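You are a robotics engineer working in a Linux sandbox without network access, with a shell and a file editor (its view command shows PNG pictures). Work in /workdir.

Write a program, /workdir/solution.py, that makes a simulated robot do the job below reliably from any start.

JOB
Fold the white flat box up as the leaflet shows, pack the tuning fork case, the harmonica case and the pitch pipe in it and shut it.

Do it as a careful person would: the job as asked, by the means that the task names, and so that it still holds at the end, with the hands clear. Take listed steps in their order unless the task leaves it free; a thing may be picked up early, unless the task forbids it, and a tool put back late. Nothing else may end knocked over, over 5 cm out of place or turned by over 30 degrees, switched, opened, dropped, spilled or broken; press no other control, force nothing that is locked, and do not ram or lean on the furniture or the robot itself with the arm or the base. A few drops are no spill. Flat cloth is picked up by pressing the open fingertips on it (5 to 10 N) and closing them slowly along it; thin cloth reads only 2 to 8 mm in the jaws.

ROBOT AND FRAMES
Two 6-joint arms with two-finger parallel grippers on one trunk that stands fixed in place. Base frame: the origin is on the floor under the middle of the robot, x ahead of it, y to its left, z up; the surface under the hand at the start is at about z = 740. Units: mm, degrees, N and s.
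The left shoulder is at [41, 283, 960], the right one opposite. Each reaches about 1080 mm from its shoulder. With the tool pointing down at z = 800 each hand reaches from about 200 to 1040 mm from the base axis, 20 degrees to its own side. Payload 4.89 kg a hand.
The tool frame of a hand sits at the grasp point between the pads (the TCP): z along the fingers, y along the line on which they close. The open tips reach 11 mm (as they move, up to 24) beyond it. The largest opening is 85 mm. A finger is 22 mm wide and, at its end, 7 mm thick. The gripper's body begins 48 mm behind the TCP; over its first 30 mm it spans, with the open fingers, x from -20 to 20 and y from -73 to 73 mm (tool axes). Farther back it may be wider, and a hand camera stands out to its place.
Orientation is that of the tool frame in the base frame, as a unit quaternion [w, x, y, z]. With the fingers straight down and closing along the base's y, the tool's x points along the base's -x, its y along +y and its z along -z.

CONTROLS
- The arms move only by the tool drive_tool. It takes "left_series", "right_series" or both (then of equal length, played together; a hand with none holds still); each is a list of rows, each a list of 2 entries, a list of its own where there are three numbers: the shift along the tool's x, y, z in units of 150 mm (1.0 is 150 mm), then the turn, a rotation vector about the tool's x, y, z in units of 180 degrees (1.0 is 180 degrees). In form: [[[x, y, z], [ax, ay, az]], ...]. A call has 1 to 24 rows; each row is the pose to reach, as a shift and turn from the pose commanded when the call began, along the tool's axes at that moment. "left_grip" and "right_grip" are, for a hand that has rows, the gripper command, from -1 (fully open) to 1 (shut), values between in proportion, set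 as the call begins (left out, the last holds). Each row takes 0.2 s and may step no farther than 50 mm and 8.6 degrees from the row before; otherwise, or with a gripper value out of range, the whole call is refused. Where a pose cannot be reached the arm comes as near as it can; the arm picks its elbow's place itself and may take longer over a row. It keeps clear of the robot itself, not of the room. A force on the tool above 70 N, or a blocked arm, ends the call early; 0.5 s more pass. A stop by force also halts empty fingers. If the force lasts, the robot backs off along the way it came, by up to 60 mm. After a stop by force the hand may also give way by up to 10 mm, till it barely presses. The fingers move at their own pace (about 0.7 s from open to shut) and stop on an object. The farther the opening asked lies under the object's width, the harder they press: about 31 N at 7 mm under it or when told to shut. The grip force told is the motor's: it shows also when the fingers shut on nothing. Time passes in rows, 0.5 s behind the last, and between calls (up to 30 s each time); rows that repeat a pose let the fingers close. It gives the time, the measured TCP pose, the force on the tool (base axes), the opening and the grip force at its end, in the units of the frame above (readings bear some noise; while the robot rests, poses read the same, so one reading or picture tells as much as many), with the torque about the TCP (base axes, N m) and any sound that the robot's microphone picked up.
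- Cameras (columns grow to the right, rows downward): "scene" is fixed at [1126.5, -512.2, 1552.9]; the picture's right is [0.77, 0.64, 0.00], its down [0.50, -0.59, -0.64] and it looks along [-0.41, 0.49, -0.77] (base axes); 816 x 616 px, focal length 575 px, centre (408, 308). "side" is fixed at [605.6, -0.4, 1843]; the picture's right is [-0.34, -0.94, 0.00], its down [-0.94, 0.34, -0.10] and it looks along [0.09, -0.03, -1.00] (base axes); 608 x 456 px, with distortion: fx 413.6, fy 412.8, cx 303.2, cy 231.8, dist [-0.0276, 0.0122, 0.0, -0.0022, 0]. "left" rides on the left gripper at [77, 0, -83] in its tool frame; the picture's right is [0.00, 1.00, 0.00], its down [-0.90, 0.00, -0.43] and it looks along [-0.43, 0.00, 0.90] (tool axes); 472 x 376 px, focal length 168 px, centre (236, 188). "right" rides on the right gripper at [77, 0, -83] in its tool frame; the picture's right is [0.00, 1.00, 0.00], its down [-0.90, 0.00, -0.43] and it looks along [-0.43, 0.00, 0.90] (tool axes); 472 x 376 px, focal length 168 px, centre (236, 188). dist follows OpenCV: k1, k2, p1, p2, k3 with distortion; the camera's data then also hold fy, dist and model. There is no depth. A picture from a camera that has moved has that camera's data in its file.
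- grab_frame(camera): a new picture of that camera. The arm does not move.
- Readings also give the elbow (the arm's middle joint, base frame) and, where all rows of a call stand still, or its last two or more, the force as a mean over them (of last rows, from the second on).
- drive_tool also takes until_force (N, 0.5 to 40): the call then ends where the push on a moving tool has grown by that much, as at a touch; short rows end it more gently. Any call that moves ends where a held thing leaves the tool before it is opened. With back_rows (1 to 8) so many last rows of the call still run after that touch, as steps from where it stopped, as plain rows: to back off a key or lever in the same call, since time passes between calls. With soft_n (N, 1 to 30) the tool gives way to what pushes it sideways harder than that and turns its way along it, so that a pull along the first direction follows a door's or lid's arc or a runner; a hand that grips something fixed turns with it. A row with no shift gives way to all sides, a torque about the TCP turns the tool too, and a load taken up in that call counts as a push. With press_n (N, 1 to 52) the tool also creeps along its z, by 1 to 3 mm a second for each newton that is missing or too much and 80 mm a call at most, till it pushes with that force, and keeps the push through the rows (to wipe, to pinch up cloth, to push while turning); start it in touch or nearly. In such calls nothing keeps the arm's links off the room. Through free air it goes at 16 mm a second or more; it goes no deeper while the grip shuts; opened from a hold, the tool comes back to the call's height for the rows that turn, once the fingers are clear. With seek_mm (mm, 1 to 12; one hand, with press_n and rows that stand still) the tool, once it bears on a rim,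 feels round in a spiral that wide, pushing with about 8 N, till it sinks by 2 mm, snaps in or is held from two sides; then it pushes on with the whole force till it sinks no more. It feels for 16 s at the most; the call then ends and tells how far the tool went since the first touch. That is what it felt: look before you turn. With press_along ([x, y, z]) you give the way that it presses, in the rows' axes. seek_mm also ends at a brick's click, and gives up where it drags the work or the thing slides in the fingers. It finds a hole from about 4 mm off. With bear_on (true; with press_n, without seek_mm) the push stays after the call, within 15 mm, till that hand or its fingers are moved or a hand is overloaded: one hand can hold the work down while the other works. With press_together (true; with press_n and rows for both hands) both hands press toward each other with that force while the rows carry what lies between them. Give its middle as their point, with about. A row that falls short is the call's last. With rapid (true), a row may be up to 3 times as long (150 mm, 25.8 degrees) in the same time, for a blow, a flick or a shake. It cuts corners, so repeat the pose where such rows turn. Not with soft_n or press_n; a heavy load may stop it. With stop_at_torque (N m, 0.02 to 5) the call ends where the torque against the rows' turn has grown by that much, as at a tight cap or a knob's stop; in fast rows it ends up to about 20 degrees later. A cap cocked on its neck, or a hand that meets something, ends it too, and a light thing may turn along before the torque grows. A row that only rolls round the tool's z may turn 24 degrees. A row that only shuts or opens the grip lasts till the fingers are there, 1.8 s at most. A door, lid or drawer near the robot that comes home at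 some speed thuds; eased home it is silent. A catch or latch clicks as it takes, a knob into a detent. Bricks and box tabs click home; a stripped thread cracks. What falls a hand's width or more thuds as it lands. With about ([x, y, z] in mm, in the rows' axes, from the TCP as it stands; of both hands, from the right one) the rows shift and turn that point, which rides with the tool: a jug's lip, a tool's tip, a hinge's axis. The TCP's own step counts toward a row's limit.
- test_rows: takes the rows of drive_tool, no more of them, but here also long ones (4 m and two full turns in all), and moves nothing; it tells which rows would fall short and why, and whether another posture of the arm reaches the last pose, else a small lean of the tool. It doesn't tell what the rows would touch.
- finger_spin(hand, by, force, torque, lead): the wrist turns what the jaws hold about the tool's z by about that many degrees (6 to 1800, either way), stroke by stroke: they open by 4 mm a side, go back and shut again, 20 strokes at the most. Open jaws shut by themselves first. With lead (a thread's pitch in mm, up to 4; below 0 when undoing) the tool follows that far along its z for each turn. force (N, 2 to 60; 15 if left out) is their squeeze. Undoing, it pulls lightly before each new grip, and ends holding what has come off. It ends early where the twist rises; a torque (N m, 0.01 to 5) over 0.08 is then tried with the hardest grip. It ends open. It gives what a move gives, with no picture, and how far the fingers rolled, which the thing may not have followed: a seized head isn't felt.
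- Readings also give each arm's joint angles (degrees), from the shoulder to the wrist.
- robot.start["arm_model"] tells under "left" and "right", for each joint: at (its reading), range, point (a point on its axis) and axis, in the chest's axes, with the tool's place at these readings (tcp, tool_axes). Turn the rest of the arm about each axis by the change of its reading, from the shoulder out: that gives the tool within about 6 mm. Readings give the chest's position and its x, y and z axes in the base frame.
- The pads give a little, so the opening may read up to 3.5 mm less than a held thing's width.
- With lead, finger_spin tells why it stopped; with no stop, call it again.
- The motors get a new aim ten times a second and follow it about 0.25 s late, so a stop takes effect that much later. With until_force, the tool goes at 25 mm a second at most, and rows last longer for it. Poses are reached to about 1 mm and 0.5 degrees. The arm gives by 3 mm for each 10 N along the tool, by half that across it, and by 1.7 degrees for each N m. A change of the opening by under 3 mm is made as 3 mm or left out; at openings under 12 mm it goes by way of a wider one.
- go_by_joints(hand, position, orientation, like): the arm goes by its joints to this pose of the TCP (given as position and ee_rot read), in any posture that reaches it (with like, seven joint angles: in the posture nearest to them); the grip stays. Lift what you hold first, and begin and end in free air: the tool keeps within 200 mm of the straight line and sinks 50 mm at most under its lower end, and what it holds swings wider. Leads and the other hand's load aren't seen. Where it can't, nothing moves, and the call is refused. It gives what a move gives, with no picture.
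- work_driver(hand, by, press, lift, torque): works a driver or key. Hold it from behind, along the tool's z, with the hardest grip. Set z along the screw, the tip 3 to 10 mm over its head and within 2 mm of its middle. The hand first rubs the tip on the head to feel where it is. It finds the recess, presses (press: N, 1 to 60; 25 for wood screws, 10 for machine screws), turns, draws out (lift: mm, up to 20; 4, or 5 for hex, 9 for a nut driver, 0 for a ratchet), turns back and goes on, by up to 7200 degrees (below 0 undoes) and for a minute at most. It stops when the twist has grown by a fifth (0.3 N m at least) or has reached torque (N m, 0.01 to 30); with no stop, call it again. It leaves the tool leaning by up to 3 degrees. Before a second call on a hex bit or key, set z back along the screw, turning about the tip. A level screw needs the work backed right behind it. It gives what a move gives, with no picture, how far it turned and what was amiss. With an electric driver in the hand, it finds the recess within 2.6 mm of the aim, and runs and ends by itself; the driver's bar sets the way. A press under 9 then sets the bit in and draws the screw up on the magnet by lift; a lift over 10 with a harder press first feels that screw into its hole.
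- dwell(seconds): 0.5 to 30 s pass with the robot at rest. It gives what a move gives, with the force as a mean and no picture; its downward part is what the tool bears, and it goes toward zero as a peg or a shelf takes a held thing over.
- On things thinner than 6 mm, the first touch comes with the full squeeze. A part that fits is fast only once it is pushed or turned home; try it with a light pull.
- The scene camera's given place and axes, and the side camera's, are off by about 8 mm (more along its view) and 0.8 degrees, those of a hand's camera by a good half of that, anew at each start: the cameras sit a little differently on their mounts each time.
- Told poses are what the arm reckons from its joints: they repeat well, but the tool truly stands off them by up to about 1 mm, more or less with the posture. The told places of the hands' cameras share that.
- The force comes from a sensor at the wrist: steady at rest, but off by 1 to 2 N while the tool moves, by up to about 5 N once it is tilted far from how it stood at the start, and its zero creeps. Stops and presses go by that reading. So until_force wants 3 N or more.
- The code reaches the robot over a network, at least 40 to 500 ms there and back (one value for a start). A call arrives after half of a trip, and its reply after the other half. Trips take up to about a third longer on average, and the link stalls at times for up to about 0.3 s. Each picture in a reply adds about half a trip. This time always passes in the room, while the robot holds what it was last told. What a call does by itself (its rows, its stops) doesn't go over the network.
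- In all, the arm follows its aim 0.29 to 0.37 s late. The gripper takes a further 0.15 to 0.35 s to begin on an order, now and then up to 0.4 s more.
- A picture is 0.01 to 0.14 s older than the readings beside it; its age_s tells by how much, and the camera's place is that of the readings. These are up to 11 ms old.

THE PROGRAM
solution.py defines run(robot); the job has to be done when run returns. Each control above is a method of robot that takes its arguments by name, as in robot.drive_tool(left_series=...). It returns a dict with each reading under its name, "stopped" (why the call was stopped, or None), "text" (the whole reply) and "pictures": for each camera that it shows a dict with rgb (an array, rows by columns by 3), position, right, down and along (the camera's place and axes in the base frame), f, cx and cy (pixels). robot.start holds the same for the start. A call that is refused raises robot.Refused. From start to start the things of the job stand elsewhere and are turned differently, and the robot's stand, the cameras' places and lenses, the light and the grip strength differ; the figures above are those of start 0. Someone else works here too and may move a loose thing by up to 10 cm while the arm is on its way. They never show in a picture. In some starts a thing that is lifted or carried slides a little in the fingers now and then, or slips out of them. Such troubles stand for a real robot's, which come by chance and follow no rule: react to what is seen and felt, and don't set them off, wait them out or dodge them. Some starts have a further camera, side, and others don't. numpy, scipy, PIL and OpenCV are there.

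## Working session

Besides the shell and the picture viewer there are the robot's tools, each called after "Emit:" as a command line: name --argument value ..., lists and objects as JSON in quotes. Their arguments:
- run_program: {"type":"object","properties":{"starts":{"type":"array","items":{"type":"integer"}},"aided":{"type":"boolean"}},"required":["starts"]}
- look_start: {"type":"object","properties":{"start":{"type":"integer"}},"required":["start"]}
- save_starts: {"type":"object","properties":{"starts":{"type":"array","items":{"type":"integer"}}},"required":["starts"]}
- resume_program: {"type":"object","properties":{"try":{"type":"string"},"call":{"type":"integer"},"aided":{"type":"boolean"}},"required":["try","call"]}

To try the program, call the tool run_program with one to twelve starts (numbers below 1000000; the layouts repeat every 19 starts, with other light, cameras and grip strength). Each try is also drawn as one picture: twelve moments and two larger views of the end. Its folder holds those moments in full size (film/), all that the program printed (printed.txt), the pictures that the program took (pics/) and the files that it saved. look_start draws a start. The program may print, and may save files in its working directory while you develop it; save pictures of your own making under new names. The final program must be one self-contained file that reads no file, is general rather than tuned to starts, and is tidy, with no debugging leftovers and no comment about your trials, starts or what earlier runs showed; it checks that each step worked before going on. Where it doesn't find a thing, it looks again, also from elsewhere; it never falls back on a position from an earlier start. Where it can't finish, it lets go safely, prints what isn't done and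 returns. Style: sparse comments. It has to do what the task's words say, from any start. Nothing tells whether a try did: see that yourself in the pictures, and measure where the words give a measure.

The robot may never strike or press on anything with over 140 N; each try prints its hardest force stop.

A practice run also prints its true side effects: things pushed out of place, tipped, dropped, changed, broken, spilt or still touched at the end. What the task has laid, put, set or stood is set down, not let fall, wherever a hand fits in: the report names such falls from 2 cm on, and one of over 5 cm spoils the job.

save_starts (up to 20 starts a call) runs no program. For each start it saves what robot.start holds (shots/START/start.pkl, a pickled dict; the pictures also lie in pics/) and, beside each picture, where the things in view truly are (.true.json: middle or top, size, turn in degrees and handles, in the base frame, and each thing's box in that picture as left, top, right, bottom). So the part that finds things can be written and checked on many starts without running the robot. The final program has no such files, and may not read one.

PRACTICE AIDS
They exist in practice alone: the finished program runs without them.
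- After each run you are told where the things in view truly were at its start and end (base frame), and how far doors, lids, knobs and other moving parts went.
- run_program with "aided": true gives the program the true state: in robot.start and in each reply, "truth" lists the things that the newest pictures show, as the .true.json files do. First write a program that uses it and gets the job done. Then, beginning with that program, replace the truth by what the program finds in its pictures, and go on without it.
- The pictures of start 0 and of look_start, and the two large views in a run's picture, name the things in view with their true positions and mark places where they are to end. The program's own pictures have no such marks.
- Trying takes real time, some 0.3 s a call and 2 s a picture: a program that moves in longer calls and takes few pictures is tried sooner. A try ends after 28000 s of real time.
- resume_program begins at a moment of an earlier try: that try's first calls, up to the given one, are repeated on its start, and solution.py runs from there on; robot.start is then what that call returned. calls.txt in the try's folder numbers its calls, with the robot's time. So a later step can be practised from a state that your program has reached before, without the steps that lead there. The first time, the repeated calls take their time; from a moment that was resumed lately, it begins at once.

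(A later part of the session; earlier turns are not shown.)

Emit:
run_program --starts '[0,17,4,5,8,14]' --aided true

```text
start 0: the program ran to its end; ended at 563 s after 301 calls; force stops 1, the hardest at 70 N; side effects: none; picture: runs/033_start0/film.png
truly, at the start (base frame, mm): white flat box middle [808.0, -11.0, 741.0], turned 2.0 degrees; tuning fork case middle [805.0, 409.0, 750.0], turned 58.0 degrees; white flat box inside top [808.0, -9.0, 743.0], turned 2.0 degrees; harmonica case middle [864.0, -349.0, 752.0], turned -27.0 degrees; pitch pipe middle [667.0, -214.0, 749.0], turned 57.0 degrees; white flat box left lid wing middle [689.0, 194.0, 741.0], turned to 0.0 degrees (shut 90.0, open 0.0); white flat box left back ear middle [683.0, 89.0, 741.0], turned to 0.0 degrees (shut 90.0, open 0.0); white flat box lid middle [800.0, 195.0, 741.0], turned to 0.0 degrees (shut 90.0, open 0.0); white flat box lid flap middle [796.0, 291.0, 741.0], turned to 0.0 degrees (shut 90.0, open 0.0); white flat box back wall middle [804.0, 95.0, 741.0], turned to -0.0 degrees (shut 90.0, open 0.0); white flat box left front ear middle [692.0, -123.0, 741.0], turned to -0.0 degrees (shut 90.0, open 0.0); white flat box left side middle [688.0, -16.0, 741.0], turned to 0.0 degrees (shut 90.0, open 0.0); white flat box inner wall middle [815.0, -171.0, 741.0], turned to 0.0 degrees (shut 90.0, open 0.0); white flat box wall top middle [814.0, -144.0, 741.0], turned to -0.0 degrees (shut 90.0, open 0.0); white flat box front wall middle [813.0, -117.0, 741.0], turned to -0.0 degrees (shut 90.0, open 0.0); white flat box right lid wing middle [910.0, 203.0, 741.0], turned to 0.0 degrees (shut 90.0, open 0.0)
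truly, at the end (base frame, mm): white flat box middle [710.0, -23.0, 741.0], turned 0.0 degrees; tuning fork case middle [696.0, 30.0, 753.0], turned 0.0 degrees; white flat box inside top [710.0, -22.0, 743.0], turned 0.0 degrees; harmonica case middle [679.0, -48.0, 755.0], turned 0.0 degrees; pitch pipe middle [765.0, -22.0, 752.0], turned 31.0 degrees; white flat box left front ear middle [643.0, -102.0, 766.0], turned to 89.6 degrees (shut 90.0, open 0.0); white flat box wall top middle [710.0, -102.0, 790.0], turned to 85.7 degrees (shut 90.0, open 0.0); white flat box front wall middle [710.0, -105.0, 766.0], turned to 89.4 degrees (shut 90.0, open 0.0); white flat box inner wall middle [710.0, -98.0, 766.0], turned to 93.4 degrees (shut 90.0, open 0.0); white flat box lid flap middle [710.0, -93.0, 763.0], turned to 84.7 degrees (shut 90.0, open 0.0); white flat box left back ear middle [641.0, 55.0, 765.0], turned to 89.4 degrees (shut 90.0, open 0.0); white flat box right front ear middle [778.0, -102.0, 766.0], turned to 89.6 degrees (shut 90.0, open 0.0); white flat box back wall middle [710.0, 59.0, 766.0], turned to 87.5 degrees (shut 90.0, open 0.0); white flat box left side middle [614.0, -23.0, 766.0], turned to 90.0 degrees (shut 90.0, open 0.0); white flat box left lid wing middle [618.0, -18.0, 768.0], turned to 89.4 degrees (shut 90.0, open 0.0); white flat box lid middle [710.0, -16.0, 786.0], turned to 95.0 degrees (shut 90.0, open 0.0)
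truly, parts that move: white flat box left lid wing turns from 90 (shut) to 0 (open) degrees: 0 at the start, 0 to 172 on the way, 89.4 at the end; white flat box left back ear turns from 90 (shut) to 0 (open) degrees: 0 at the start, -78 to 172 on the way, 89.4 at the end; white flat box lid turns from 90 (shut) to 0 (open) degrees: 0 at the start, -0.9 to 95 on the way, 95 at the end; white flat box lid flap turns from 90 (shut) to 0 (open) degrees: 0 at the start, 0 to 112.7 on the way, 84.7 at the end; white flat box back wall turns from 90 (shut) to 0 (open) degrees: -0 at the start, -0.1 to 90.6 on the way, 87.5 at the end; white flat box left front ear turns from 90 (shut) to 0 (open) degrees: -0 at the start, -78 to 145 on the way, 89.6 at the end; white flat box left side turns from 90 (shut) to 0 (open) degrees: 0 at the start, -0.5 to 161.1 on the way, 90 at the end; white flat box inner wall turns from 90 (shut) to 0 (open) degrees: 0 at the start, 0 to 108.5 on the way, 93.4 at the end
rfe=76 rs=81
  shows [('ear', -1)] 0.00
  shows [('ear', 1)] 0.00
  rel #112 0.99 box [705.4 -21.9] 0.8 err [ 0.8 -1.4] 0.1 | lbe=94 lfe=78 ls=79 rbe=93 rfe=76 rs=80
== fold the front wall #112 t201
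  fold (0, -81.5) gave 1.5 True
== lock the inner wall #130 t243
  latch True clicks 2
  rel #151 0.96 box [706.2 -23. ] 0.2 err [ 1.2 -0.7] 0.1 | fw=89 iw=93 lbe~94 lfe=90 ls=90 rbe=92 rfe=90 rs=90 wt=86
== fold the wings and the flap #151 t282
  fold (-92, 225) gave 4.9 True
  rel #166 0.95 box [707.7 -23.6] -0.2 err [ 1.3 -0.7] 0.2 | fw=89 iw=93 lbe~94 lfe=90 llw=90 ls=90 rbe=92 rfe=90 rs=90 wt=86
  fold (92, 225) gave -0.4 True
  rel #181 0.96 box [708.4 -23.1] 0.1 err [ 1.4 -0.6] 0.1 | fw=89 iw=93 lbe~94 lfe=90 llw~90 ls=90 rbe=92 rfe=90 rlw=91 rs=90 wt=86
  fold (0, 282.6) gave 0.5 True
  rel #196 0.91 box [708.9 -24.3] 0.1 err [ 1.1 -0.1] 0.0 | fw=89 iw=93 lbe~94 lfe=90 llw~90 ls=90 lf=57 rbe=92 rfe=90 rlw=91 rs=90 wt=86
== pack the things #196 t369
  rel #199 0.90 box [708.9 -24.4] 0.1 err [1.1 0.1] 0.0 | fw=89 iw=93 lbe~94 lfe=90 llw~90 ls=90 lf=57 rbe=92 rfe=90 rlw=91 rs=90 wt=86
  loc #202 tuni [803.6 408.8] 58 base 0 err [ 1.  -1.1] 0 z0 
  loc #211 tuni [694.7  28.3] 0 base 3 err [ 0.3 -0.3] -0 z3 inbox [-14.1  52.8]
  rel #215 0.91 box [708.8 -24.4] 0.1 err [1.1 0.1] 0.1 | fw=89 iw=93 lbe~94 lfe=90 llw~90 ls=90 lf=57 rbe=92 rfe=90 rlw=91 rs=90 wt=86
  loc #218 harm [ 863.6 -348.9] -27 base 0 err [0.4 0.1] -0 z0 
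  loc #227 harm [680.3 -50.4] -0 base 3 err [-2.3 -0.6] 0 z3 inbox [-28.5 -26. ]
  rel #231 0.90 box [708.7 -24.4] 0.0 err [1.2 0.1] 0.1 | fw=89 iw=93 lbe~94 lfe=90 llw~90 ls=90 lf=57 rbe=92 rfe=90 rlw=91 rs=90 wt=86
  loc #234 pitc [ 687.  -298.8] -0 base 0 err [ 1.  -0.2] 0 z0 
  slipped
  loc #250 pitc [ 682.1 -319.7] -0 base 0 err [ 0.9 -1.3] 0 z0 
  loc #259 pitc [763.4 -22.5] -0 base 3 err [ 0.6 -0.5] 0 z3 inbox [54.7  1.9]
  rel #263 0.80 box [708.7 -24.2] 0.1 err [ 1.3 -0.1] 0.0 | fw=89 iw=93 lbe~94 lfe=90 llw~90 ls=90 lf=57 rbe=92 rfe=90 rlw=91 rs=90 wt=86
== raise the back wall #263 t485
== shut the lid #271 t499
  pressed True
  is_shut False 0.68 box [708.7 -24.2] 0.1 err [2.3 1.2] -0.1 | bw=88 fw=89 iw=93 lbe=89 lfe=90 llw~90 ls~90 lid=95 lf=85 rbe=89 rfe=90 rlw=90 rs~90 wt=86
  ! #297 shut:1167 ['stopped in row 7 (right hand): the force on the tool passed its limit at 70 N (the readings are from after the stop); the commanded pose is now the me']
Stopped: a hand ran into something. Not done: shut the lid
end #301 t562 cpu 14

start 17: the program ran to its end; ended at 286 s after 143 calls; force stops 0; side effects: none; picture: runs/033_start17/film.png
truly, at the start (base frame, mm): white flat box middle [838.0, -138.0, 741.0], turned 30.0 degrees; tuning fork case middle [830.0, 258.0, 750.0], turned 172.0 degrees; white flat box inside top [838.0, -137.0, 743.0], turned 30.0 degrees; harmonica case middle [712.0, -384.0, 752.0], turned 68.0 degrees; pitch pipe middle [805.0, -430.0, 749.0], turned 140.0 degrees; white flat box left lid wing middle [638.0, -12.0, 741.0], turned to 0.0 degrees (shut 90.0, open 0.0); white flat box lid flap middle [688.0, 124.0, 741.0], turned to 0.0 degrees (shut 90.0, open 0.0); white flat box left front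 ear middle [788.0, -292.0, 741.0], turned to -0.0 degrees (shut 90.0, open 0.0); white flat box lid middle [736.0, 40.0, 741.0], turned to 0.0 degrees (shut 90.0, open 0.0); white flat box left side middle [734.0, -198.0, 741.0], turned to 0.0 degrees (shut 90.0, open 0.0); white flat box left back ear middle [682.0, -107.0, 741.0], turned to 0.0 degrees (shut 90.0, open 0.0); white flat box back wall middle [786.0, -47.0, 741.0], turned to -0.0 degrees (shut 90.0, open 0.0); white flat box wall top middle [905.0, -254.0, 741.0], turned to -0.0 degrees (shut 90.0, open 0.0); white flat box front wall middle [891.0, -230.0, 741.0], turned to -0.0 degrees (shut 90.0, open 0.0); white flat box right lid wing middle [830.0, 98.0, 741.0], turned to 0.0 degrees (shut 90.0, open 0.0); white flat box inner wall middle [918.0, -277.0, 741.0], turned to 0.0 degrees (shut 90.0, open 0.0)
truly, at the end (base frame, mm): white flat box middle [712.0, -80.0, 742.0], turned 2.0 degrees; tuning fork case middle [827.0, 316.0, 750.0], turned 172.0 degrees; white flat box inside top [712.0, -79.0, 743.0], turned 2.0 degrees; harmonica case middle [707.0, -404.0, 752.0], turned 68.0 degrees; pitch pipe middle [805.0, -430.0, 749.0], turned 140.0 degrees; white flat box left front ear middle [595.0, -192.0, 742.0], turned to 0.0 degrees (shut 90.0, open 0.0); white flat box lid flap middle [701.0, 222.0, 742.0], turned to 0.0 degrees (shut 90.0, open 0.0); white flat box inner wall middle [718.0, -240.0, 742.0], turned to -0.0 degrees (shut 90.0, open 0.0); white flat box wall top middle [717.0, -213.0, 742.0], turned to -0.0 degrees (shut 90.0, open 0.0); white flat box front wall middle [716.0, -186.0, 742.0], turned to 0.0 degrees (shut 90.0, open 0.0); white flat box left lid wing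 middle [594.0, 125.0, 742.0], turned to 0.1 degrees (shut 90.0, open 0.0); white flat box lid middle [704.0, 126.0, 741.0], turned to 0.0 degrees (shut 90.0, open 0.0); white flat box left side middle [591.0, -85.0, 742.0], turned to 0.0 degrees (shut 90.0, open 0.0); white flat box right front ear middle [836.0, -183.0, 742.0], turned to 0.0 degrees (shut 90.0, open 0.0); white flat box right lid wing middle [814.0, 133.0, 742.0], turned to 0.1 degrees (shut 90.0, open 0.0); white flat box left back ear middle [587.0, 20.0, 742.0], turned to 0.0 degrees (shut 90.0, open 0.0)
truly, parts that move: white flat box left lid wing turns from 90 (shut) to 0 (open) degrees: 0 at the start, 0 to 0.1 on the way, 0.1 at the end; white flat box lid flap turns from 90 (shut) to 0 (open) degrees: 0 at the start, 0 to 0 on the way, 0 at the end; white flat box left front ear turns from 90 (shut) to 0 (open) degrees: -0 at the start, -0 to -0 on the way, 0 at the end; white flat box lid turns from 90 (shut) to 0 (open) degrees: 0 at the start, 0 to 0 on the way, 0 at the end; white flat box left side turns from 90 (shut) to 0 (open) degrees: 0 at the start, 0 to 0 on the way, 0 at the end; white flat box left back ear turns from 90 (shut) to 0 (open) degrees: 0 at the start, 0 to 0 on the way, 0 at the end; white flat box back wall turns from 90 (shut) to 0 (open) degrees: -0 at the start, -0 to -0 on the way, -0 at the end; white flat box wall top turns from 90 (shut) to 0 (open) degrees: -0 at the start, -0 to -0 on the way, -0 at the end
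== find the box and the things #0 t0
  loc #15 tuni [829.9 256.7] -8 base 0 err [-0.1  1.3] 0 z0 
  loc #18 harm [ 711.8 -384.4] 68 base 0 err [ 0.4 -0. ] 0 z0 
  loc #20 pitc [ 804.3 -430.4] -0 base 0 err [0.7 0.4] 0 z0 
  edge 601 leaflet [1046.1 -200. ] 6 side 1
== make room to fold #20 t35
  rel #24 1.00 box [ 838.  -138.7] 29.8 err [0.5 0.1] 0.0 | 
  loc #27 tuni [829.8 257.3] -8 base 0 err [0.1 0.7] -0 z0 
  loc #36 tuni [826.4 314.8] -8 base 0 err [0.4 1.3] -0 z0 
  rel #40 1.00 box [ 837.9 -139. ] 29.8 err [0.7 0.3] 0.0 | 
  loc #43 harm [ 711.5 -385.1] 68 base 0 err [ 1.2 -0. ] 0 z0 
  loc #52 harm [ 706.2 -404.5] 68 base 0 err [ 0.7 -0.6] -0 z0 
  rel #56 1.00 box [ 837.8 -138.9] 29.8 err [0.9 0.2] 0.0 | 
  drag [ 837.8 -138.9] 29.8 [704.1 -80. ]
  rel #71 1.00 box [727.4 -76. ] 7.4 err [0.7 0.1] 0.2 | 
  drag [727.4 -76. ] 7.4 [704.1 -80. ]
  rel #79 1.00 box [717.2 -80.7] 3.6 err [0.5 0. ] 0.2 | 
  drag [717.2 -80.7] 3.6 [704.1 -80. ]
  rel #87 1.00 box [716.9 -80.5] 3.3 err [0.4 0.1] 0.2 | 
  drag [716.9 -80.5] 3.3 [704.1 -80. ]
  rel #95 1.00 box [716.2 -80.6] 3.1 err [0.6 0.1] 0.1 | 
  drag [716.2 -80.6] 3.1 [704.1 -80. ]
  rel #103 1.00 box [715.9 -80.4] 3.0 err [ 0.5 -0.1] 0.2 | 
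  drag [715.9 -80.4] 3.0 [704.1 -80. ]
  rel #111 1.00 box [715.1 -80.1] 2.8 err [0.6 0. ] 0.2 | 
  drag [715.1 -80.1] 2.8 [704.1 -80. ]
  rel #119 1.00 box [714.5 -80.4] 2.6 err [0.6 0.1] 0.2 | 
  drag [714.5 -80.4] 2.6 [704.1 -80. ]
  rel #127 1.00 box [713.9 -80.1] 2.5 err [ 0.8 -0. ] 0.2 | 
  drag [713.9 -80.1] 2.5 [704.1 -80. ]
  rel #135 1.00 box [712.3 -80.3] 2.3 err [0.4 0. ] 0.1 | 
  drag [712.3 -80.3] 2.3 [704.1 -80. ]
Stopped: the box does not get to the edge of the table. Not done: make room to fold, fold the sides, fold the ears, fold the front wall, lock the inner wall, fold the wings and the flap, pack the things, raise the back wall, shut the lid
end #143 t286 cpu 7

start 4: the program ran to its end; ended at 219 s after 138 calls; force stops 0; side effects: none; picture: runs/033_start4/film.png
truly, at the start (base frame, mm): white flat box middle [682.0, -114.0, 741.0], turned 15.0 degrees; tuning fork case middle [608.0, 295.0, 750.0], turned 20.0 degrees; white flat box inside top [681.0, -112.0, 743.0], turned 15.0 degrees; harmonica case middle [605.0, -416.0, 752.0], turned -155.0 degrees; pitch pipe middle [792.0, -398.0, 749.0], turned -47.0 degrees; white flat box left lid wing middle [522.0, 61.0, 741.0], turned to 0.0 degrees (shut 90.0, open 0.0); white flat box lid middle [630.0, 86.0, 741.0], turned to 0.0 degrees (shut 90.0, open 0.0); white flat box left front ear middle [593.0, -248.0, 741.0], turned to -0.0 degrees (shut 90.0, open 0.0); white flat box left back ear middle [539.0, -43.0, 741.0], turned to 0.0 degrees (shut 90.0, open 0.0); white flat box lid flap middle [605.0, 179.0, 741.0], turned to 0.0 degrees (shut 90.0, open 0.0); white flat box back wall middle [655.0, -12.0, 741.0], turned to -0.0 degrees (shut 90.0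, open 0.0); white flat box right lid wing middle [736.0, 117.0, 741.0], turned to 0.0 degrees (shut 90.0, open 0.0); white flat box inner wall middle [723.0, -269.0, 741.0], turned to 0.0 degrees (shut 90.0, open 0.0); white flat box wall top middle [716.0, -243.0, 741.0], turned to -0.0 degrees (shut 90.0, open 0.0); white flat box left side middle [565.0, -144.0, 741.0], turned to 0.0 degrees (shut 90.0, open 0.0); white flat box right back ear middle [772.0, 19.0, 741.0], turned to 0.0 degrees (shut 90.0, open 0.0)
truly, at the end (base frame, mm): white flat box middle [613.0, -81.0, 742.0], turned 1.0 degrees; tuning fork case middle [606.0, 345.0, 750.0], turned 20.0 degrees; white flat box inside top [613.0, -79.0, 743.0], turned 1.0 degrees; harmonica case middle [605.0, -416.0, 752.0], turned -155.0 degrees; pitch pipe middle [792.0, -398.0, 749.0], turned -47.0 degrees; white flat box inner wall middle [616.0, -241.0, 742.0], turned to -0.0 degrees (shut 90.0, open 0.0); white flat box lid flap middle [607.0, 221.0, 742.0], turned to 0.0 degrees (shut 90.0, open 0.0); white flat box wall top middle [615.0, -214.0, 742.0], turned to -0.0 degrees (shut 90.0, open 0.0); white flat box left front ear middle [543.0, -165.0, 770.0], turned to 81.6 degrees (shut 90.0, open 0.0); white flat box front wall middle [615.0, -187.0, 742.0], turned to 0.0 degrees (shut 90.0, open 0.0); white flat box right front ear middle [686.0, -165.0, 769.0], turned to 76.2 degrees (shut 90.0, open 0.0); white flat box lid middle [609.0, 125.0, 741.0], turned to -0.0 degrees (shut 90.0, open 0.0); white flat box left lid wing middle [499.0, 126.0, 742.0], turned to 0.1 degrees (shut 90.0, open 0.0); white flat box right lid wing middle [719.0, 130.0, 742.0], turned to 0.1 degrees (shut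 90.0, open 0.0); white flat box left side middle [512.0, -83.0, 765.0], turned to 80.8 degrees (shut 90.0, open 0.0); white flat box right side middle [713.0, -79.0, 765.0], turned to 81.5 degrees (shut 90.0, open 0.0)
truly, parts that move: white flat box left lid wing turns from 90 (shut) to 0 (open) degrees: 0 at the start, 0 to 0.1 on the way, 0.1 at the end; white flat box lid turns from 90 (shut) to 0 (open) degrees: 0 at the start, 0 to 0 on the way, -0 at the end; white flat box left front ear turns from 90 (shut) to 0 (open) degrees: -0 at the start, -78.9 to 145.5 on the way, 81.6 at the end; white flat box left back ear turns from 90 (shut) to 0 (open) degrees: 0 at the start, -78.9 to 0.2 on the way, -37.5 at the end; white flat box lid flap turns from 90 (shut) to 0 (open) degrees: 0 at the start, 0 to 0 on the way, 0 at the end; white flat box back wall turns from 90 (shut) to 0 (open) degrees: -0 at the start, -0 to -0 on the way, 0 at the end; white flat box right lid wing turns from 90 (shut) to 0 (open) degrees: 0 at the start, 0 to 0.1 on the way, 0.1 at the end; white flat box inner wall turns from 90 (shut) to 0 (open) degrees: 0 at the start, 0 to 0 on the way, -0 at the end
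== find the box and the things #0 t0
  loc #15 tuni [607.3 294.6] 20 base 0 err [0.8 0.1] 0 z0 
  loc #18 harm [ 606.3 -416.1] 24 base 0 err [-1.1  0.7] 1 z0 
  loc #23 pitc [ 791.2 -398.4] 0 base 0 err [0.8 0.4] 0 z0 
  edge 500 leaflet [ 925.2 -155. ] -15 side 1
== make room to fold #23 t26
  rel #27 1.00 box [ 681.  -113.3] 14.7 err [ 0.9 -0.8] 0.1 | 
  loc #30 tuni [607.3 294.4] 20 base 0 err [0.8 0.3] 0 z0 
  loc #39 tuni [604.7 345.1] 20 base 0 err [ 1.2 -0.5] 0 z0 
  rel #43 1.00 box [ 680.9 -113.3] 14.7 err [ 1.  -0.8] 0.1 | 
  drag [ 680.9 -113.3] 14.7 [603.2 -80. ]
  rel #51 1.00 box [615.2 -78.9] 3.7 err [ 1.  -0.6] -0.0 | 
  drag [615.2 -78.9] 3.7 [603.2 -80. ]
  rel #59 1.00 box [609.9 -80.1] 1.7 err [ 0.9 -0.5] 0.0 | 
  drag [609.9 -80.1] 1.7 [603.2 -80. ]
  rel #67 1.00 box [608.4 -80.6] 1.4 err [ 0.8 -0.4] 0.1 | 
== fold the sides #70 t94
  fold (-96.5, -25) gave 6.0 True
  rel #85 1.00 box [611.9 -79.9] 1.9 err [ 0.7 -0.6] -0.0 | lfe=-38 ls=83
  fold (96.5, -25) gave -0.0 True
  rel #100 1.00 box [611.7 -80.5] 1.4 err [ 0.9 -0.6] 0.1 | lfe=-38 ls=83 rfe=-36 rs=82
== fold the ears #100 t149
  rel #114 1.00 box [611.6 -80.3] 1.1 err [ 0.9 -0.8] -0.0 | lfe=76 ls=81 rfe=76 rs=82
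  shows [('ear', -1)] 1.00
  shows [('ear', 1)] 0.00
  rel #124 1.00 box [611.6 -80.3] 1.1 err [ 1.  -0.6] 0.0 | lfe=80 ls=81 rfe=76 rs=82
  shows [('ear', -1)] 1.00
  rel #134 1.00 box [611.8 -80.4] 1.0 err [ 0.8 -0.5] -0.0 | lfe=82 ls=81 rfe=76 rs=82
  shows [('ear', -1)] 1.00
Stopped: an ear does not fold in. Not done: fold the ears, fold the front wall, lock the inner wall, fold the wings and the flap, pack the things, raise the back wall, shut the lid
end #138 t219 cpu 7

start 5: the program ran to its end; ended at 296 s after 183 calls; force stops 0; side effects: none; picture: runs/033_start5/film.png
truly, at the start (base frame, mm): white flat box middle [784.0, 138.0, 741.0], turned 124.0 degrees; tuning fork case middle [601.0, 315.0, 750.0], turned 117.0 degrees; white flat box inside top [782.0, 137.0, 743.0], turned 124.0 degrees; harmonica case middle [644.0, -291.0, 752.0], turned -151.0 degrees; pitch pipe middle [845.0, -280.0, 749.0], turned -23.0 degrees; white flat box left lid wing middle [673.0, -71.0, 741.0], turned to 0.0 degrees (shut 90.0, open 0.0); white flat box lid flap middle [534.0, -33.0, 741.0], turned to 0.0 degrees (shut 90.0, open 0.0); white flat box lid middle [613.0, 22.0, 741.0], turned to 0.0 degrees (shut 90.0, open 0.0); white flat box right side middle [716.0, 237.0, 741.0], turned to 0.0 degrees (shut 90.0, open 0.0); white flat box left back ear middle [765.0, -21.0, 741.0], turned to 0.0 degrees (shut 90.0, open 0.0); white flat box right back ear middle [629.0, 178.0, 741.0], turned to 0.0 degrees (shut 90.0, open 0.0); white flat box right front ear middle [805.0, 298.0, 741.0], turned to -0.0 degrees (shut 90.0, open 0.0); white flat box back wall middle [696.0, 78.0, 741.0], turned to -0.0 degrees (shut 90.0, open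 0.0); white flat box right lid wing middle [549.0, 111.0, 741.0], turned to 0.0 degrees (shut 90.0, open 0.0); white flat box front wall middle [871.0, 197.0, 741.0], turned to -0.0 degrees (shut 90.0, open 0.0); white flat box wall top middle [894.0, 213.0, 741.0], turned to -0.0 degrees (shut 90.0, open 0.0)
truly, at the end (base frame, mm): white flat box middle [613.0, 81.0, 742.0], turned 179.0 degrees; tuning fork case middle [586.0, 389.0, 750.0], turned 116.0 degrees; white flat box inside top [613.0, 79.0, 743.0], turned 179.0 degrees; harmonica case middle [646.0, -344.0, 752.0], turned -151.0 degrees; pitch pipe middle [845.0, -280.0, 749.0], turned -23.0 degrees; white flat box inner wall middle [615.0, 241.0, 742.0], turned to 0.0 degrees (shut 90.0, open 0.0); white flat box lid flap middle [608.0, -221.0, 742.0], turned to 0.0 degrees (shut 90.0, open 0.0); white flat box wall top middle [615.0, 214.0, 742.0], turned to 0.0 degrees (shut 90.0, open 0.0); white flat box right front ear middle [542.0, 164.0, 770.0], turned to 81.7 degrees (shut 90.0, open 0.0); white flat box front wall middle [614.0, 187.0, 742.0], turned to 0.0 degrees (shut 90.0, open 0.0); white flat box left front ear middle [686.0, 165.0, 769.0], turned to 76.3 degrees (shut 90.0, open 0.0); white flat box lid middle [610.0, -125.0, 741.0], turned to 0.0 degrees (shut 90.0, open 0.0); white flat box right lid wing middle [499.0, -127.0, 742.0], turned to 0.1 degrees (shut 90.0, open 0.0); white flat box left lid wing middle [720.0, -130.0, 742.0], turned to 0.1 degrees (shut 90.0, open 0.0); white flat box right side middle [512.0, 82.0, 765.0], turned to 81.2 degrees (shut 90.0, open 0.0); white flat box left side middle [713.0, 79.0, 765.0], turned to 81.5 degrees (shut 90.0, open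 0.0)
truly, parts that move: white flat box left lid wing turns from 90 (shut) to 0 (open) degrees: 0 at the start, 0 to 0.1 on the way, 0.1 at the end; white flat box lid flap turns from 90 (shut) to 0 (open) degrees: 0 at the start, 0 to 0 on the way, 0 at the end; white flat box lid turns from 90 (shut) to 0 (open) degrees: 0 at the start, -0.1 to 0 on the way, 0 at the end; white flat box right side turns from 90 (shut) to 0 (open) degrees: 0 at the start, -0.1 to 161.5 on the way, 81.2 at the end; white flat box left back ear turns from 90 (shut) to 0 (open) degrees: 0 at the start, -75 to 0.1 on the way, -36 at the end; white flat box right back ear turns from 90 (shut) to 0 (open) degrees: 0 at the start, -78.9 to 0.1 on the way, -37.7 at the end; white flat box right front ear turns from 90 (shut) to 0 (open) degrees: -0 at the start, -78.9 to 144.9 on the way, 81.7 at the end; white flat box back wall turns from 90 (shut) to 0 (open) degrees: -0 at the start, -0 to -0 on the way, -0 at the end
== find the box and the things #0 t0
  loc #15 tuni [600.6 316.1] -64 base 0 err [ 1.2 -0.1] 1 z0 
  loc #18 harm [ 643.2 -290. ] 29 base 0 err [ 0.2 -1.3] -0 z0 
  loc #21 pitc [ 843.3 -279.1] 0 base 0 err [ 1.7 -0.9] 0 z0 
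  edge 501 leaflet [ 985.8 -140. ] 6 side -1
== make room to fold #21 t28
  rel #25 1.00 box [782.5 138. ] -55.8 err [ 0.7 -1. ] 0.1 | 
  loc #28 tuni [600.9 316. ] -64 base 0 err [ 1.  -0.3] 1 z0 
  loc #37 tuni [584.7 389.8] -64 base 0 err [1.3 0.8] -0 z0 
  rel #41 1.00 box [782.6 137.6] -55.9 err [ 0.3 -1.2] 0.1 | 
  loc #44 harm [ 643.4 -290.1] 29 base 0 err [ 0.1 -1. ] -0 z0 
  loc #53 harm [ 645.  -343.2] 29 base 0 err [ 0.4 -1.2] -0 z0 
  rel #57 1.00 box [782.2 137.8] -55.8 err [ 0.7 -1.4] 0.1 | 
  drag [782.2 137.8] -55.8 [603.8  80. ]
  rel #72 1.00 box [633.1  81.2] -11.5 err [ 0.9 -0. ] 0.2 | 
  drag [633.1  81.2] -11.5 [603.8  80. ]
  rel #80 1.00 box [616.2  80.5] -4.1 err [ 0.8 -0.1] 0.1 | 
  drag [616.2  80.5] -4.1 [603.8  80. ]
  rel #88 1.00 box [612.5  79.8] -2.7 err [ 1.  -0.5] 0.2 | 
  drag [612.5  79.8] -2.7 [603.8  80. ]
  rel #96 1.00 box [611.   79.8] -2.2 err [0.9 0.2] 0.2 | 
  drag [611.   79.8] -2.2 [603.8  80. ]
  rel #104 1.00 box [609.  80.] -1.6 err [ 0.7 -0.4] 0.1 | 
  drag [609.  80.] -1.6 [603.8  80. ]
  rel #112 1.00 box [607.9  79.8] -1.3 err [ 0.5 -0.1] 0.2 | 
== fold the sides #115 t169
  fold (-96.5, -25) gave 5.4 True
  rel #130 1.00 box [610.4  79.8] -1.7 err [1.  0.2] 0.2 | rfe=-38 rs=83
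  fold (96.5, -25) gave -0.5 True
  rel #145 1.00 box [610.9  80.3] -1.2 err [ 0.6 -0.2] 0.1 | lfe=-36 ls=82 rfe=-38 rs=83
== fold the ears #145 t226
  rel #159 1.00 box [611.2  80.7] -1.1 err [ 0.6 -0.2] 0.2 | lfe=76 ls=82 rfe=75 rs=81
  shows [('ear', -1)] 0.75
  shows [('ear', 1)] 0.00
  rel #169 1.00 box [611.5  80.6] -1.0 err [0.5 0. ] 0.2 | lfe=76 ls=82 rfe=79 rs=82
  shows [('ear', -1)] 1.00
  rel #179 1.00 box [611.8  80.8] -1.0 err [ 0.9 -0.2] 0.1 | lfe=76 ls=82 rfe=82 rs=81
  shows [('ear', -1)] 0.75
Stopped: an ear does not fold in. Not done: fold the ears, fold the front wall, lock the inner wall, fold the wings and the flap, pack the things, raise the back wall, shut the lid
end #183 t296 cpu 8

start 8: the program ran to its end; ended at 222 s after 128 calls; force stops 0; side effects: none; picture: runs/033_start8/film.png
truly, at the start (base frame, mm): white flat box middle [752.0, 59.0, 741.0], turned 50.0 degrees; tuning fork case middle [702.0, 476.0, 750.0], turned -24.0 degrees; white flat box inside top [751.0, 60.0, 743.0], turned 50.0 degrees; harmonica case middle [621.0, -311.0, 752.0], turned 69.0 degrees; pitch pipe middle [931.0, -316.0, 749.0], turned 90.0 degrees; white flat box right lid wing middle [662.0, 278.0, 741.0], turned to 0.0 degrees (shut 90.0, open 0.0); white flat box lid middle [594.0, 191.0, 741.0], turned to -0.0 degrees (shut 90.0, open 0.0); white flat box left front ear middle [757.0, -102.0, 741.0], turned to -0.0 degrees (shut 90.0, open 0.0); white flat box right back ear middle [749.0, 219.0, 741.0], turned to 0.0 degrees (shut 90.0, open 0.0); white flat box back wall middle [671.0, 127.0, 741.0], turned to -0.0 degrees (shut 90.0, open 0.0); white flat box lid flap middle [520.0, 253.0, 741.0], turned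 to 0.0 degrees (shut 90.0, open 0.0); white flat box left lid wing middle [521.0, 109.0, 741.0], turned to 0.0 degrees (shut 90.0, open 0.0); white flat box left side middle [675.0, -33.0, 741.0], turned to 0.0 degrees (shut 90.0, open 0.0); white flat box right side middle [829.0, 152.0, 741.0], turned to 0.0 degrees (shut 90.0, open 0.0); white flat box left back ear middle [594.0, 34.0, 741.0], turned to 0.0 degrees (shut 90.0, open 0.0); white flat box inner wall middle [875.0, -43.0, 741.0], turned to -0.0 degrees (shut 90.0, open 0.0)
truly, at the end (base frame, mm): white flat box middle [653.0, -11.0, 742.0], turned 3.0 degrees; tuning fork case middle [702.0, 476.0, 750.0], turned -24.0 degrees; white flat box inside top [653.0, -10.0, 743.0], turned 3.0 degrees; harmonica case middle [621.0, -311.0, 752.0], turned 69.0 degrees; pitch pipe middle [931.0, -316.0, 749.0], turned 90.0 degrees; white flat box lid flap middle [637.0, 291.0, 742.0], turned to 0.0 degrees (shut 90.0, open 0.0); white flat box lid middle [642.0, 195.0, 741.0], turned to 0.0 degrees (shut 90.0, open 0.0); white flat box left lid wing middle [532.0, 192.0, 742.0], turned to 0.0 degrees (shut 90.0, open 0.0); white flat box inner wall middle [662.0, -171.0, 742.0], turned to -0.0 degrees (shut 90.0, open 0.0); white flat box wall top middle [660.0, -144.0, 742.0], turned to -0.0 degrees (shut 90.0, open 0.0); white flat box right lid wing middle [752.0, 204.0, 742.0], turned to 0.1 degrees (shut 90.0, open 0.0); white flat box left front ear middle [538.0, -125.0, 742.0], turned to 0.0 degrees (shut 90.0, open 0.0); white flat box front wall middle [659.0, -117.0, 742.0], turned to 0.0 degrees (shut 90.0, open 0.0); white flat box back wall middle [648.0, 94.0, 742.0], turned to -0.0 degrees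 (shut 90.0, open 0.0); white flat box left back ear middle [527.0, 87.0, 742.0], turned to 0.0 degrees (shut 90.0, open 0.0); white flat box right front ear middle [779.0, -112.0, 742.0], turned to 0.0 degrees (shut 90.0, open 0.0)
truly, parts that move: white flat box right lid wing turns from 90 (shut) to 0 (open) degrees: 0 at the start, 0 to 0.1 on the way, 0.1 at the end; white flat box lid turns from 90 (shut) to 0 (open) degrees: -0 at the start, -0 to -0 on the way, 0 at the end; white flat box left front ear turns from 90 (shut) to 0 (open) degrees: -0 at the start, -0 to -0 on the way, 0 at the end; white flat box right back ear turns from 90 (shut) to 0 (open) degrees: 0 at the start, 0 to 0.1 on the way, 0.1 at the end; white flat box back wall turns from 90 (shut) to 0 (open) degrees: -0 at the start, -0 to -0 on the way, -0 at the end; white flat box lid flap turns from 90 (shut) to 0 (open) degrees: 0 at the start, 0 to 0 on the way, 0 at the end; white flat box left lid wing turns from 90 (shut) to 0 (open) degrees: 0 at the start, 0 to 0 on the way, 0 at the end; white flat box left side turns from 90 (shut) to 0 (open) degrees: 0 at the start, 0 to 0.1 on the way, 0.1 at the end
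== find the box and the things #0 t0
  loc #15 tuni [700.5 476.8] -24 base 0 err [ 1.7 -0.1] -0 z0 
  loc #18 harm [ 620.4 -309.9] 69 base 0 err [-0.8 -0.9] 0 z0 
  loc #21 pitc [ 929.2 -315.5] -0 base 0 err [ 1.8 -0.5] 0 z0 
  edge 550 leaflet [995.1  85. ] 9 side 1
== make room to fold #21 t28
  rel #25 1.00 box [750.1  60.2] 50.2 err [ 0.6 -2.4] 0.0 | 
  drag [750.1  60.2] 50.2 [653.1 -10. ]
  rel #40 1.00 box [667.5 -13.7] 11.2 err [ 1.1 -1.5] 0.0 | 
  drag [667.5 -13.7] 11.2 [653.1 -10. ]
  rel #48 1.00 box [656.9  -9.6] 4.8 err [ 1.  -1.3] -0.1 | 
  drag [656.9  -9.6] 4.8 [653.1 -10. ]
  rel #56 1.00 box [654.4 -10.1] 4.0 err [ 1.2 -1. ] -0.0 | 
  drag [654.4 -10.1] 4.0 [653.1 -10. ]
  rel #64 1.00 box [652.  -10.1] 3.6 err [ 1.  -1.1] -0.1 | 
  drag [652.  -10.1] 3.6 [653.1 -10. ]
  rel #72 1.00 box [652.1 -10. ] 3.5 err [ 1.  -1.3] -0.0 | 
  drag [652.1 -10. ] 3.5 [653.1 -10. ]
  rel #80 1.00 box [652.1 -10.1] 3.5 err [ 0.8 -1.2] -0.0 | 
  drag [652.1 -10.1] 3.5 [653.1 -10. ]
  rel #88 1.00 box [651.9 -10.3] 3.5 err [ 1. -1.] 0.0 | 
  drag [651.9 -10.3] 3.5 [653.1 -10. ]
  rel #96 1.00 box [652.  -10.3] 3.4 err [ 1.3 -1.1] -0.1 | 
  drag [652.  -10.3] 3.4 [653.1 -10. ]
  rel #104 1.00 box [652.3 -10.1] 3.4 err [ 1.  -1.2] -0.1 | 
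  drag [652.3 -10.1] 3.4 [653.1 -10. ]
  rel #112 1.00 box [652.3 -10.4] 3.3 err [ 0.9 -1.1] -0.0 | 
  drag [652.3 -10.4] 3.3 [653.1 -10. ]
  rel #120 1.00 box [652.3 -10.3] 3.1 err [ 1.3 -1.2] -0.0 | 
  drag [652.3 -10.3] 3.1 [653.1 -10. ]
Stopped: the box does not get to the edge of the table. Not done: make room to fold, fold the sides, fold the ears, fold the front wall, lock the inner wall, fold the wings and the flap, pack the things, raise the back wall, shut the lid
end #128 t222 cpu 7

start 14: the program ran to its end; ended at 285 s after 159 calls; force stops 0; side effects: none; picture: runs/033_start14/film.png
truly, at the start (base frame, mm): white flat box middle [728.0, -148.0, 741.0], turned 33.0 degrees; tuning fork case middle [697.0, 410.0, 750.0], turned -81.0 degrees; white flat box inside top [727.0, -146.0, 743.0], turned 33.0 degrees; harmonica case middle [692.0, -453.0, 752.0], turned -82.0 degrees; pitch pipe middle [859.0, -472.0, 749.0], turned 59.0 degrees; white flat box lid flap middle [563.0, 106.0, 741.0], turned to 0.0 degrees (shut 90.0, open 0.0); white flat box lid middle [615.0, 25.0, 741.0], turned to 0.0 degrees (shut 90.0, open 0.0); white flat box left lid wing middle [521.0, -32.0, 741.0], turned to 0.0 degrees (shut 90.0, open 0.0); white flat box right lid wing middle [706.0, 88.0, 741.0], turned to 0.0 degrees (shut 90.0, open 0.0); white flat box back wall middle [670.0, -59.0, 741.0], turned to -0.0 degrees (shut 90.0, open 0.0); white flat box left back ear middle [570.0, -125.0, 741.0], turned to 0.0 degrees (shut 90.0, open 0.0); white flat box right back ear middle [772.0, 6.0, 741.0], turned to 0.0 degrees (shut 90.0, open 0.0); white flat box left front ear middle [686.0, -303.0, 741.0], turned to -0.0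 degrees (shut 90.0, open 0.0); white flat box left side middle [627.0, -213.0, 741.0], turned to 0.0 degrees (shut 90.0, open 0.0); white flat box right side middle [829.0, -82.0, 741.0], turned to 0.0 degrees (shut 90.0, open 0.0)
truly, at the end (base frame, mm): white flat box middle [612.0, -83.0, 742.0], turned 1.0 degrees; tuning fork case middle [697.0, 410.0, 750.0], turned -81.0 degrees; white flat box inside top [612.0, -81.0, 743.0], turned 1.0 degrees; harmonica case middle [692.0, -453.0, 752.0], turned -82.0 degrees; pitch pipe middle [859.0, -472.0, 749.0], turned 59.0 degrees; white flat box inner wall middle [614.0, -243.0, 742.0], turned to -0.0 degrees (shut 90.0, open 0.0); white flat box lid flap middle [607.0, 219.0, 742.0], turned to 0.0 degrees (shut 90.0, open 0.0); white flat box wall top middle [614.0, -216.0, 742.0], turned to -0.0 degrees (shut 90.0, open 0.0); white flat box left front ear middle [542.0, -165.0, 769.0], turned to 83.9 degrees (shut 90.0, open 0.0); white flat box front wall middle [614.0, -189.0, 742.0], turned to 0.0 degrees (shut 90.0, open 0.0); white flat box right front ear middle [685.0, -166.0, 769.0], turned to 77.3 degrees (shut 90.0, open 0.0); white flat box lid middle [609.0, 123.0, 741.0], turned to -0.0 degrees (shut 90.0, open 0.0); white flat box left lid wing middle [498.0, 125.0, 742.0], turned to 0.1 degrees (shut 90.0, open 0.0); white flat box right lid wing middle [719.0, 128.0, 742.0], turned to 0.1 degrees (shut 90.0, open 0.0); white flat box left side middle [512.0, -84.0, 765.0], turned to 82.2 degrees (shut 90.0, open 0.0); white flat box right side middle [712.0, -81.0, 765.0], turned to 81.5 degrees (shut 90.0, open 0.0)
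truly, parts that move: white flat box lid flap turns from 90 (shut) to 0 (open) degrees: 0 at the start, 0 to 0 on the way, 0 at the end; white flat box lid turns from 90 (shut) to 0 (open) degrees: 0 at the start, 0 to 0 on the way, -0 at the end; white flat box left lid wing turns from 90 (shut) to 0 (open) degrees: 0 at the start, 0 to 0.1 on the way, 0.1 at the end; white flat box right lid wing turns from 90 (shut) to 0 (open) degrees: 0 at the start, 0 to 0.1 on the way, 0.1 at the end; white flat box back wall turns from 90 (shut) to 0 (open) degrees: -0 at the start, -0 to -0 on the way, -0 at the end; white flat box left back ear turns from 90 (shut) to 0 (open) degrees: 0 at the start, -78.9 to 0.1 on the way, -37.9 at the end; white flat box right back ear turns from 90 (shut) to 0 (open) degrees: 0 at the start, -72.7 to 0.1 on the way, -35.9 at the end; white flat box left front ear turns from 90 (shut) to 0 (open) degrees: -0 at the start, -78.9 to 146.7 on the way, 83.9 at the end
== find the box and the things #0 t0
  loc #15 tuni [697.8 411.8] -81 base 0 err [ 1.6 -1.1] -0 z0 
  loc #18 harm [ 692.3 -452.3] -82 base 0 err [ 0.7 -0.4] -0 z0 
  loc #21 pitc [ 859.5 -470.4] 0 base 0 err [-0.5 -1.6] 0 z0 
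  edge 502 leaflet [951.7 -60. ] -12 side 1
== make room to fold #21 t34
  rel #25 1.00 box [ 728.  -146.1] 33.1 err [-1.  -1.2] -0.0 | 
  drag [ 728.  -146.1] 33.1 [604.7 -80. ]
  rel #40 1.00 box [628.9 -77.5] 8.0 err [-0.9 -1.4] -0.1 | 
  drag [628.9 -77.5] 8.0 [604.7 -80. ]
  rel #48 1.00 box [616.8 -80.3] 3.5 err [-0.2 -1.4] -0.0 | 
  drag [616.8 -80.3] 3.5 [604.7 -80. ]
  rel #56 1.00 box [614.7 -80.5] 2.9 err [-0.6 -1.3] -0.1 | 
  drag [614.7 -80.5] 2.9 [604.7 -80. ]
  rel #64 1.00 box [613.2 -80.5] 2.6 err [-0.4 -1.7] 0.0 | 
  drag [613.2 -80.5] 2.6 [604.7 -80. ]
  rel #72 1.00 box [611.  -79.9] 2.0 err [-0.5 -1.5] -0.0 | 
  drag [611.  -79.9] 2.0 [604.7 -80. ]
  rel #80 1.00 box [609.7 -80.5] 1.6 err [-0.3 -1.1] -0.0 | 
  drag [609.7 -80.5] 1.6 [604.7 -80. ]
  rel #88 1.00 box [608.2 -80.3] 1.2 err [-0.5 -1.2] -0.1 | 
== fold the sides #91 t146
  fold (-96.5, -25) gave 4.2 True
  rel #106 1.00 box [611.3 -80.4] 1.5 err [-0.4 -1.5] -0.2 | lfe=-38 ls=84
  fold (96.5, -25) gave 1.2 True
  rel #121 1.00 box [611.5 -81. ] 1.0 err [-0.6 -1.6] -0.1 | lfe=-38 ls=84 rfe=-36 rs=82
== fold the ears #121 t206
  rel #135 1.00 box [612.1 -81.5] 1.0 err [-0.4 -1.4] -0.0 | lfe=77 ls=81 rfe=77 rs=82
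  shows [('ear', -1)] 1.00
  shows [('ear', 1)] 0.00
  rel #145 0.99 box [611.9 -81.4] 0.9 err [-0.2 -1.5] 0.0 | lfe=82 ls=82 rfe=77 rs=82
  shows [('ear', -1)] 1.00
  rel #155 1.00 box [612.2 -81.5] 1.0 err [-0.3 -1.1] -0.0 | lfe=84 ls=82 rfe=77 rs=82
  shows [('ear', -1)] 1.00
Stopped: an ear does not fold in. Not done: fold the ears, fold the front wall, lock the inner wall, fold the wings and the flap, pack the things, raise the back wall, shut the lid
end #159 t285 cpu 7
```

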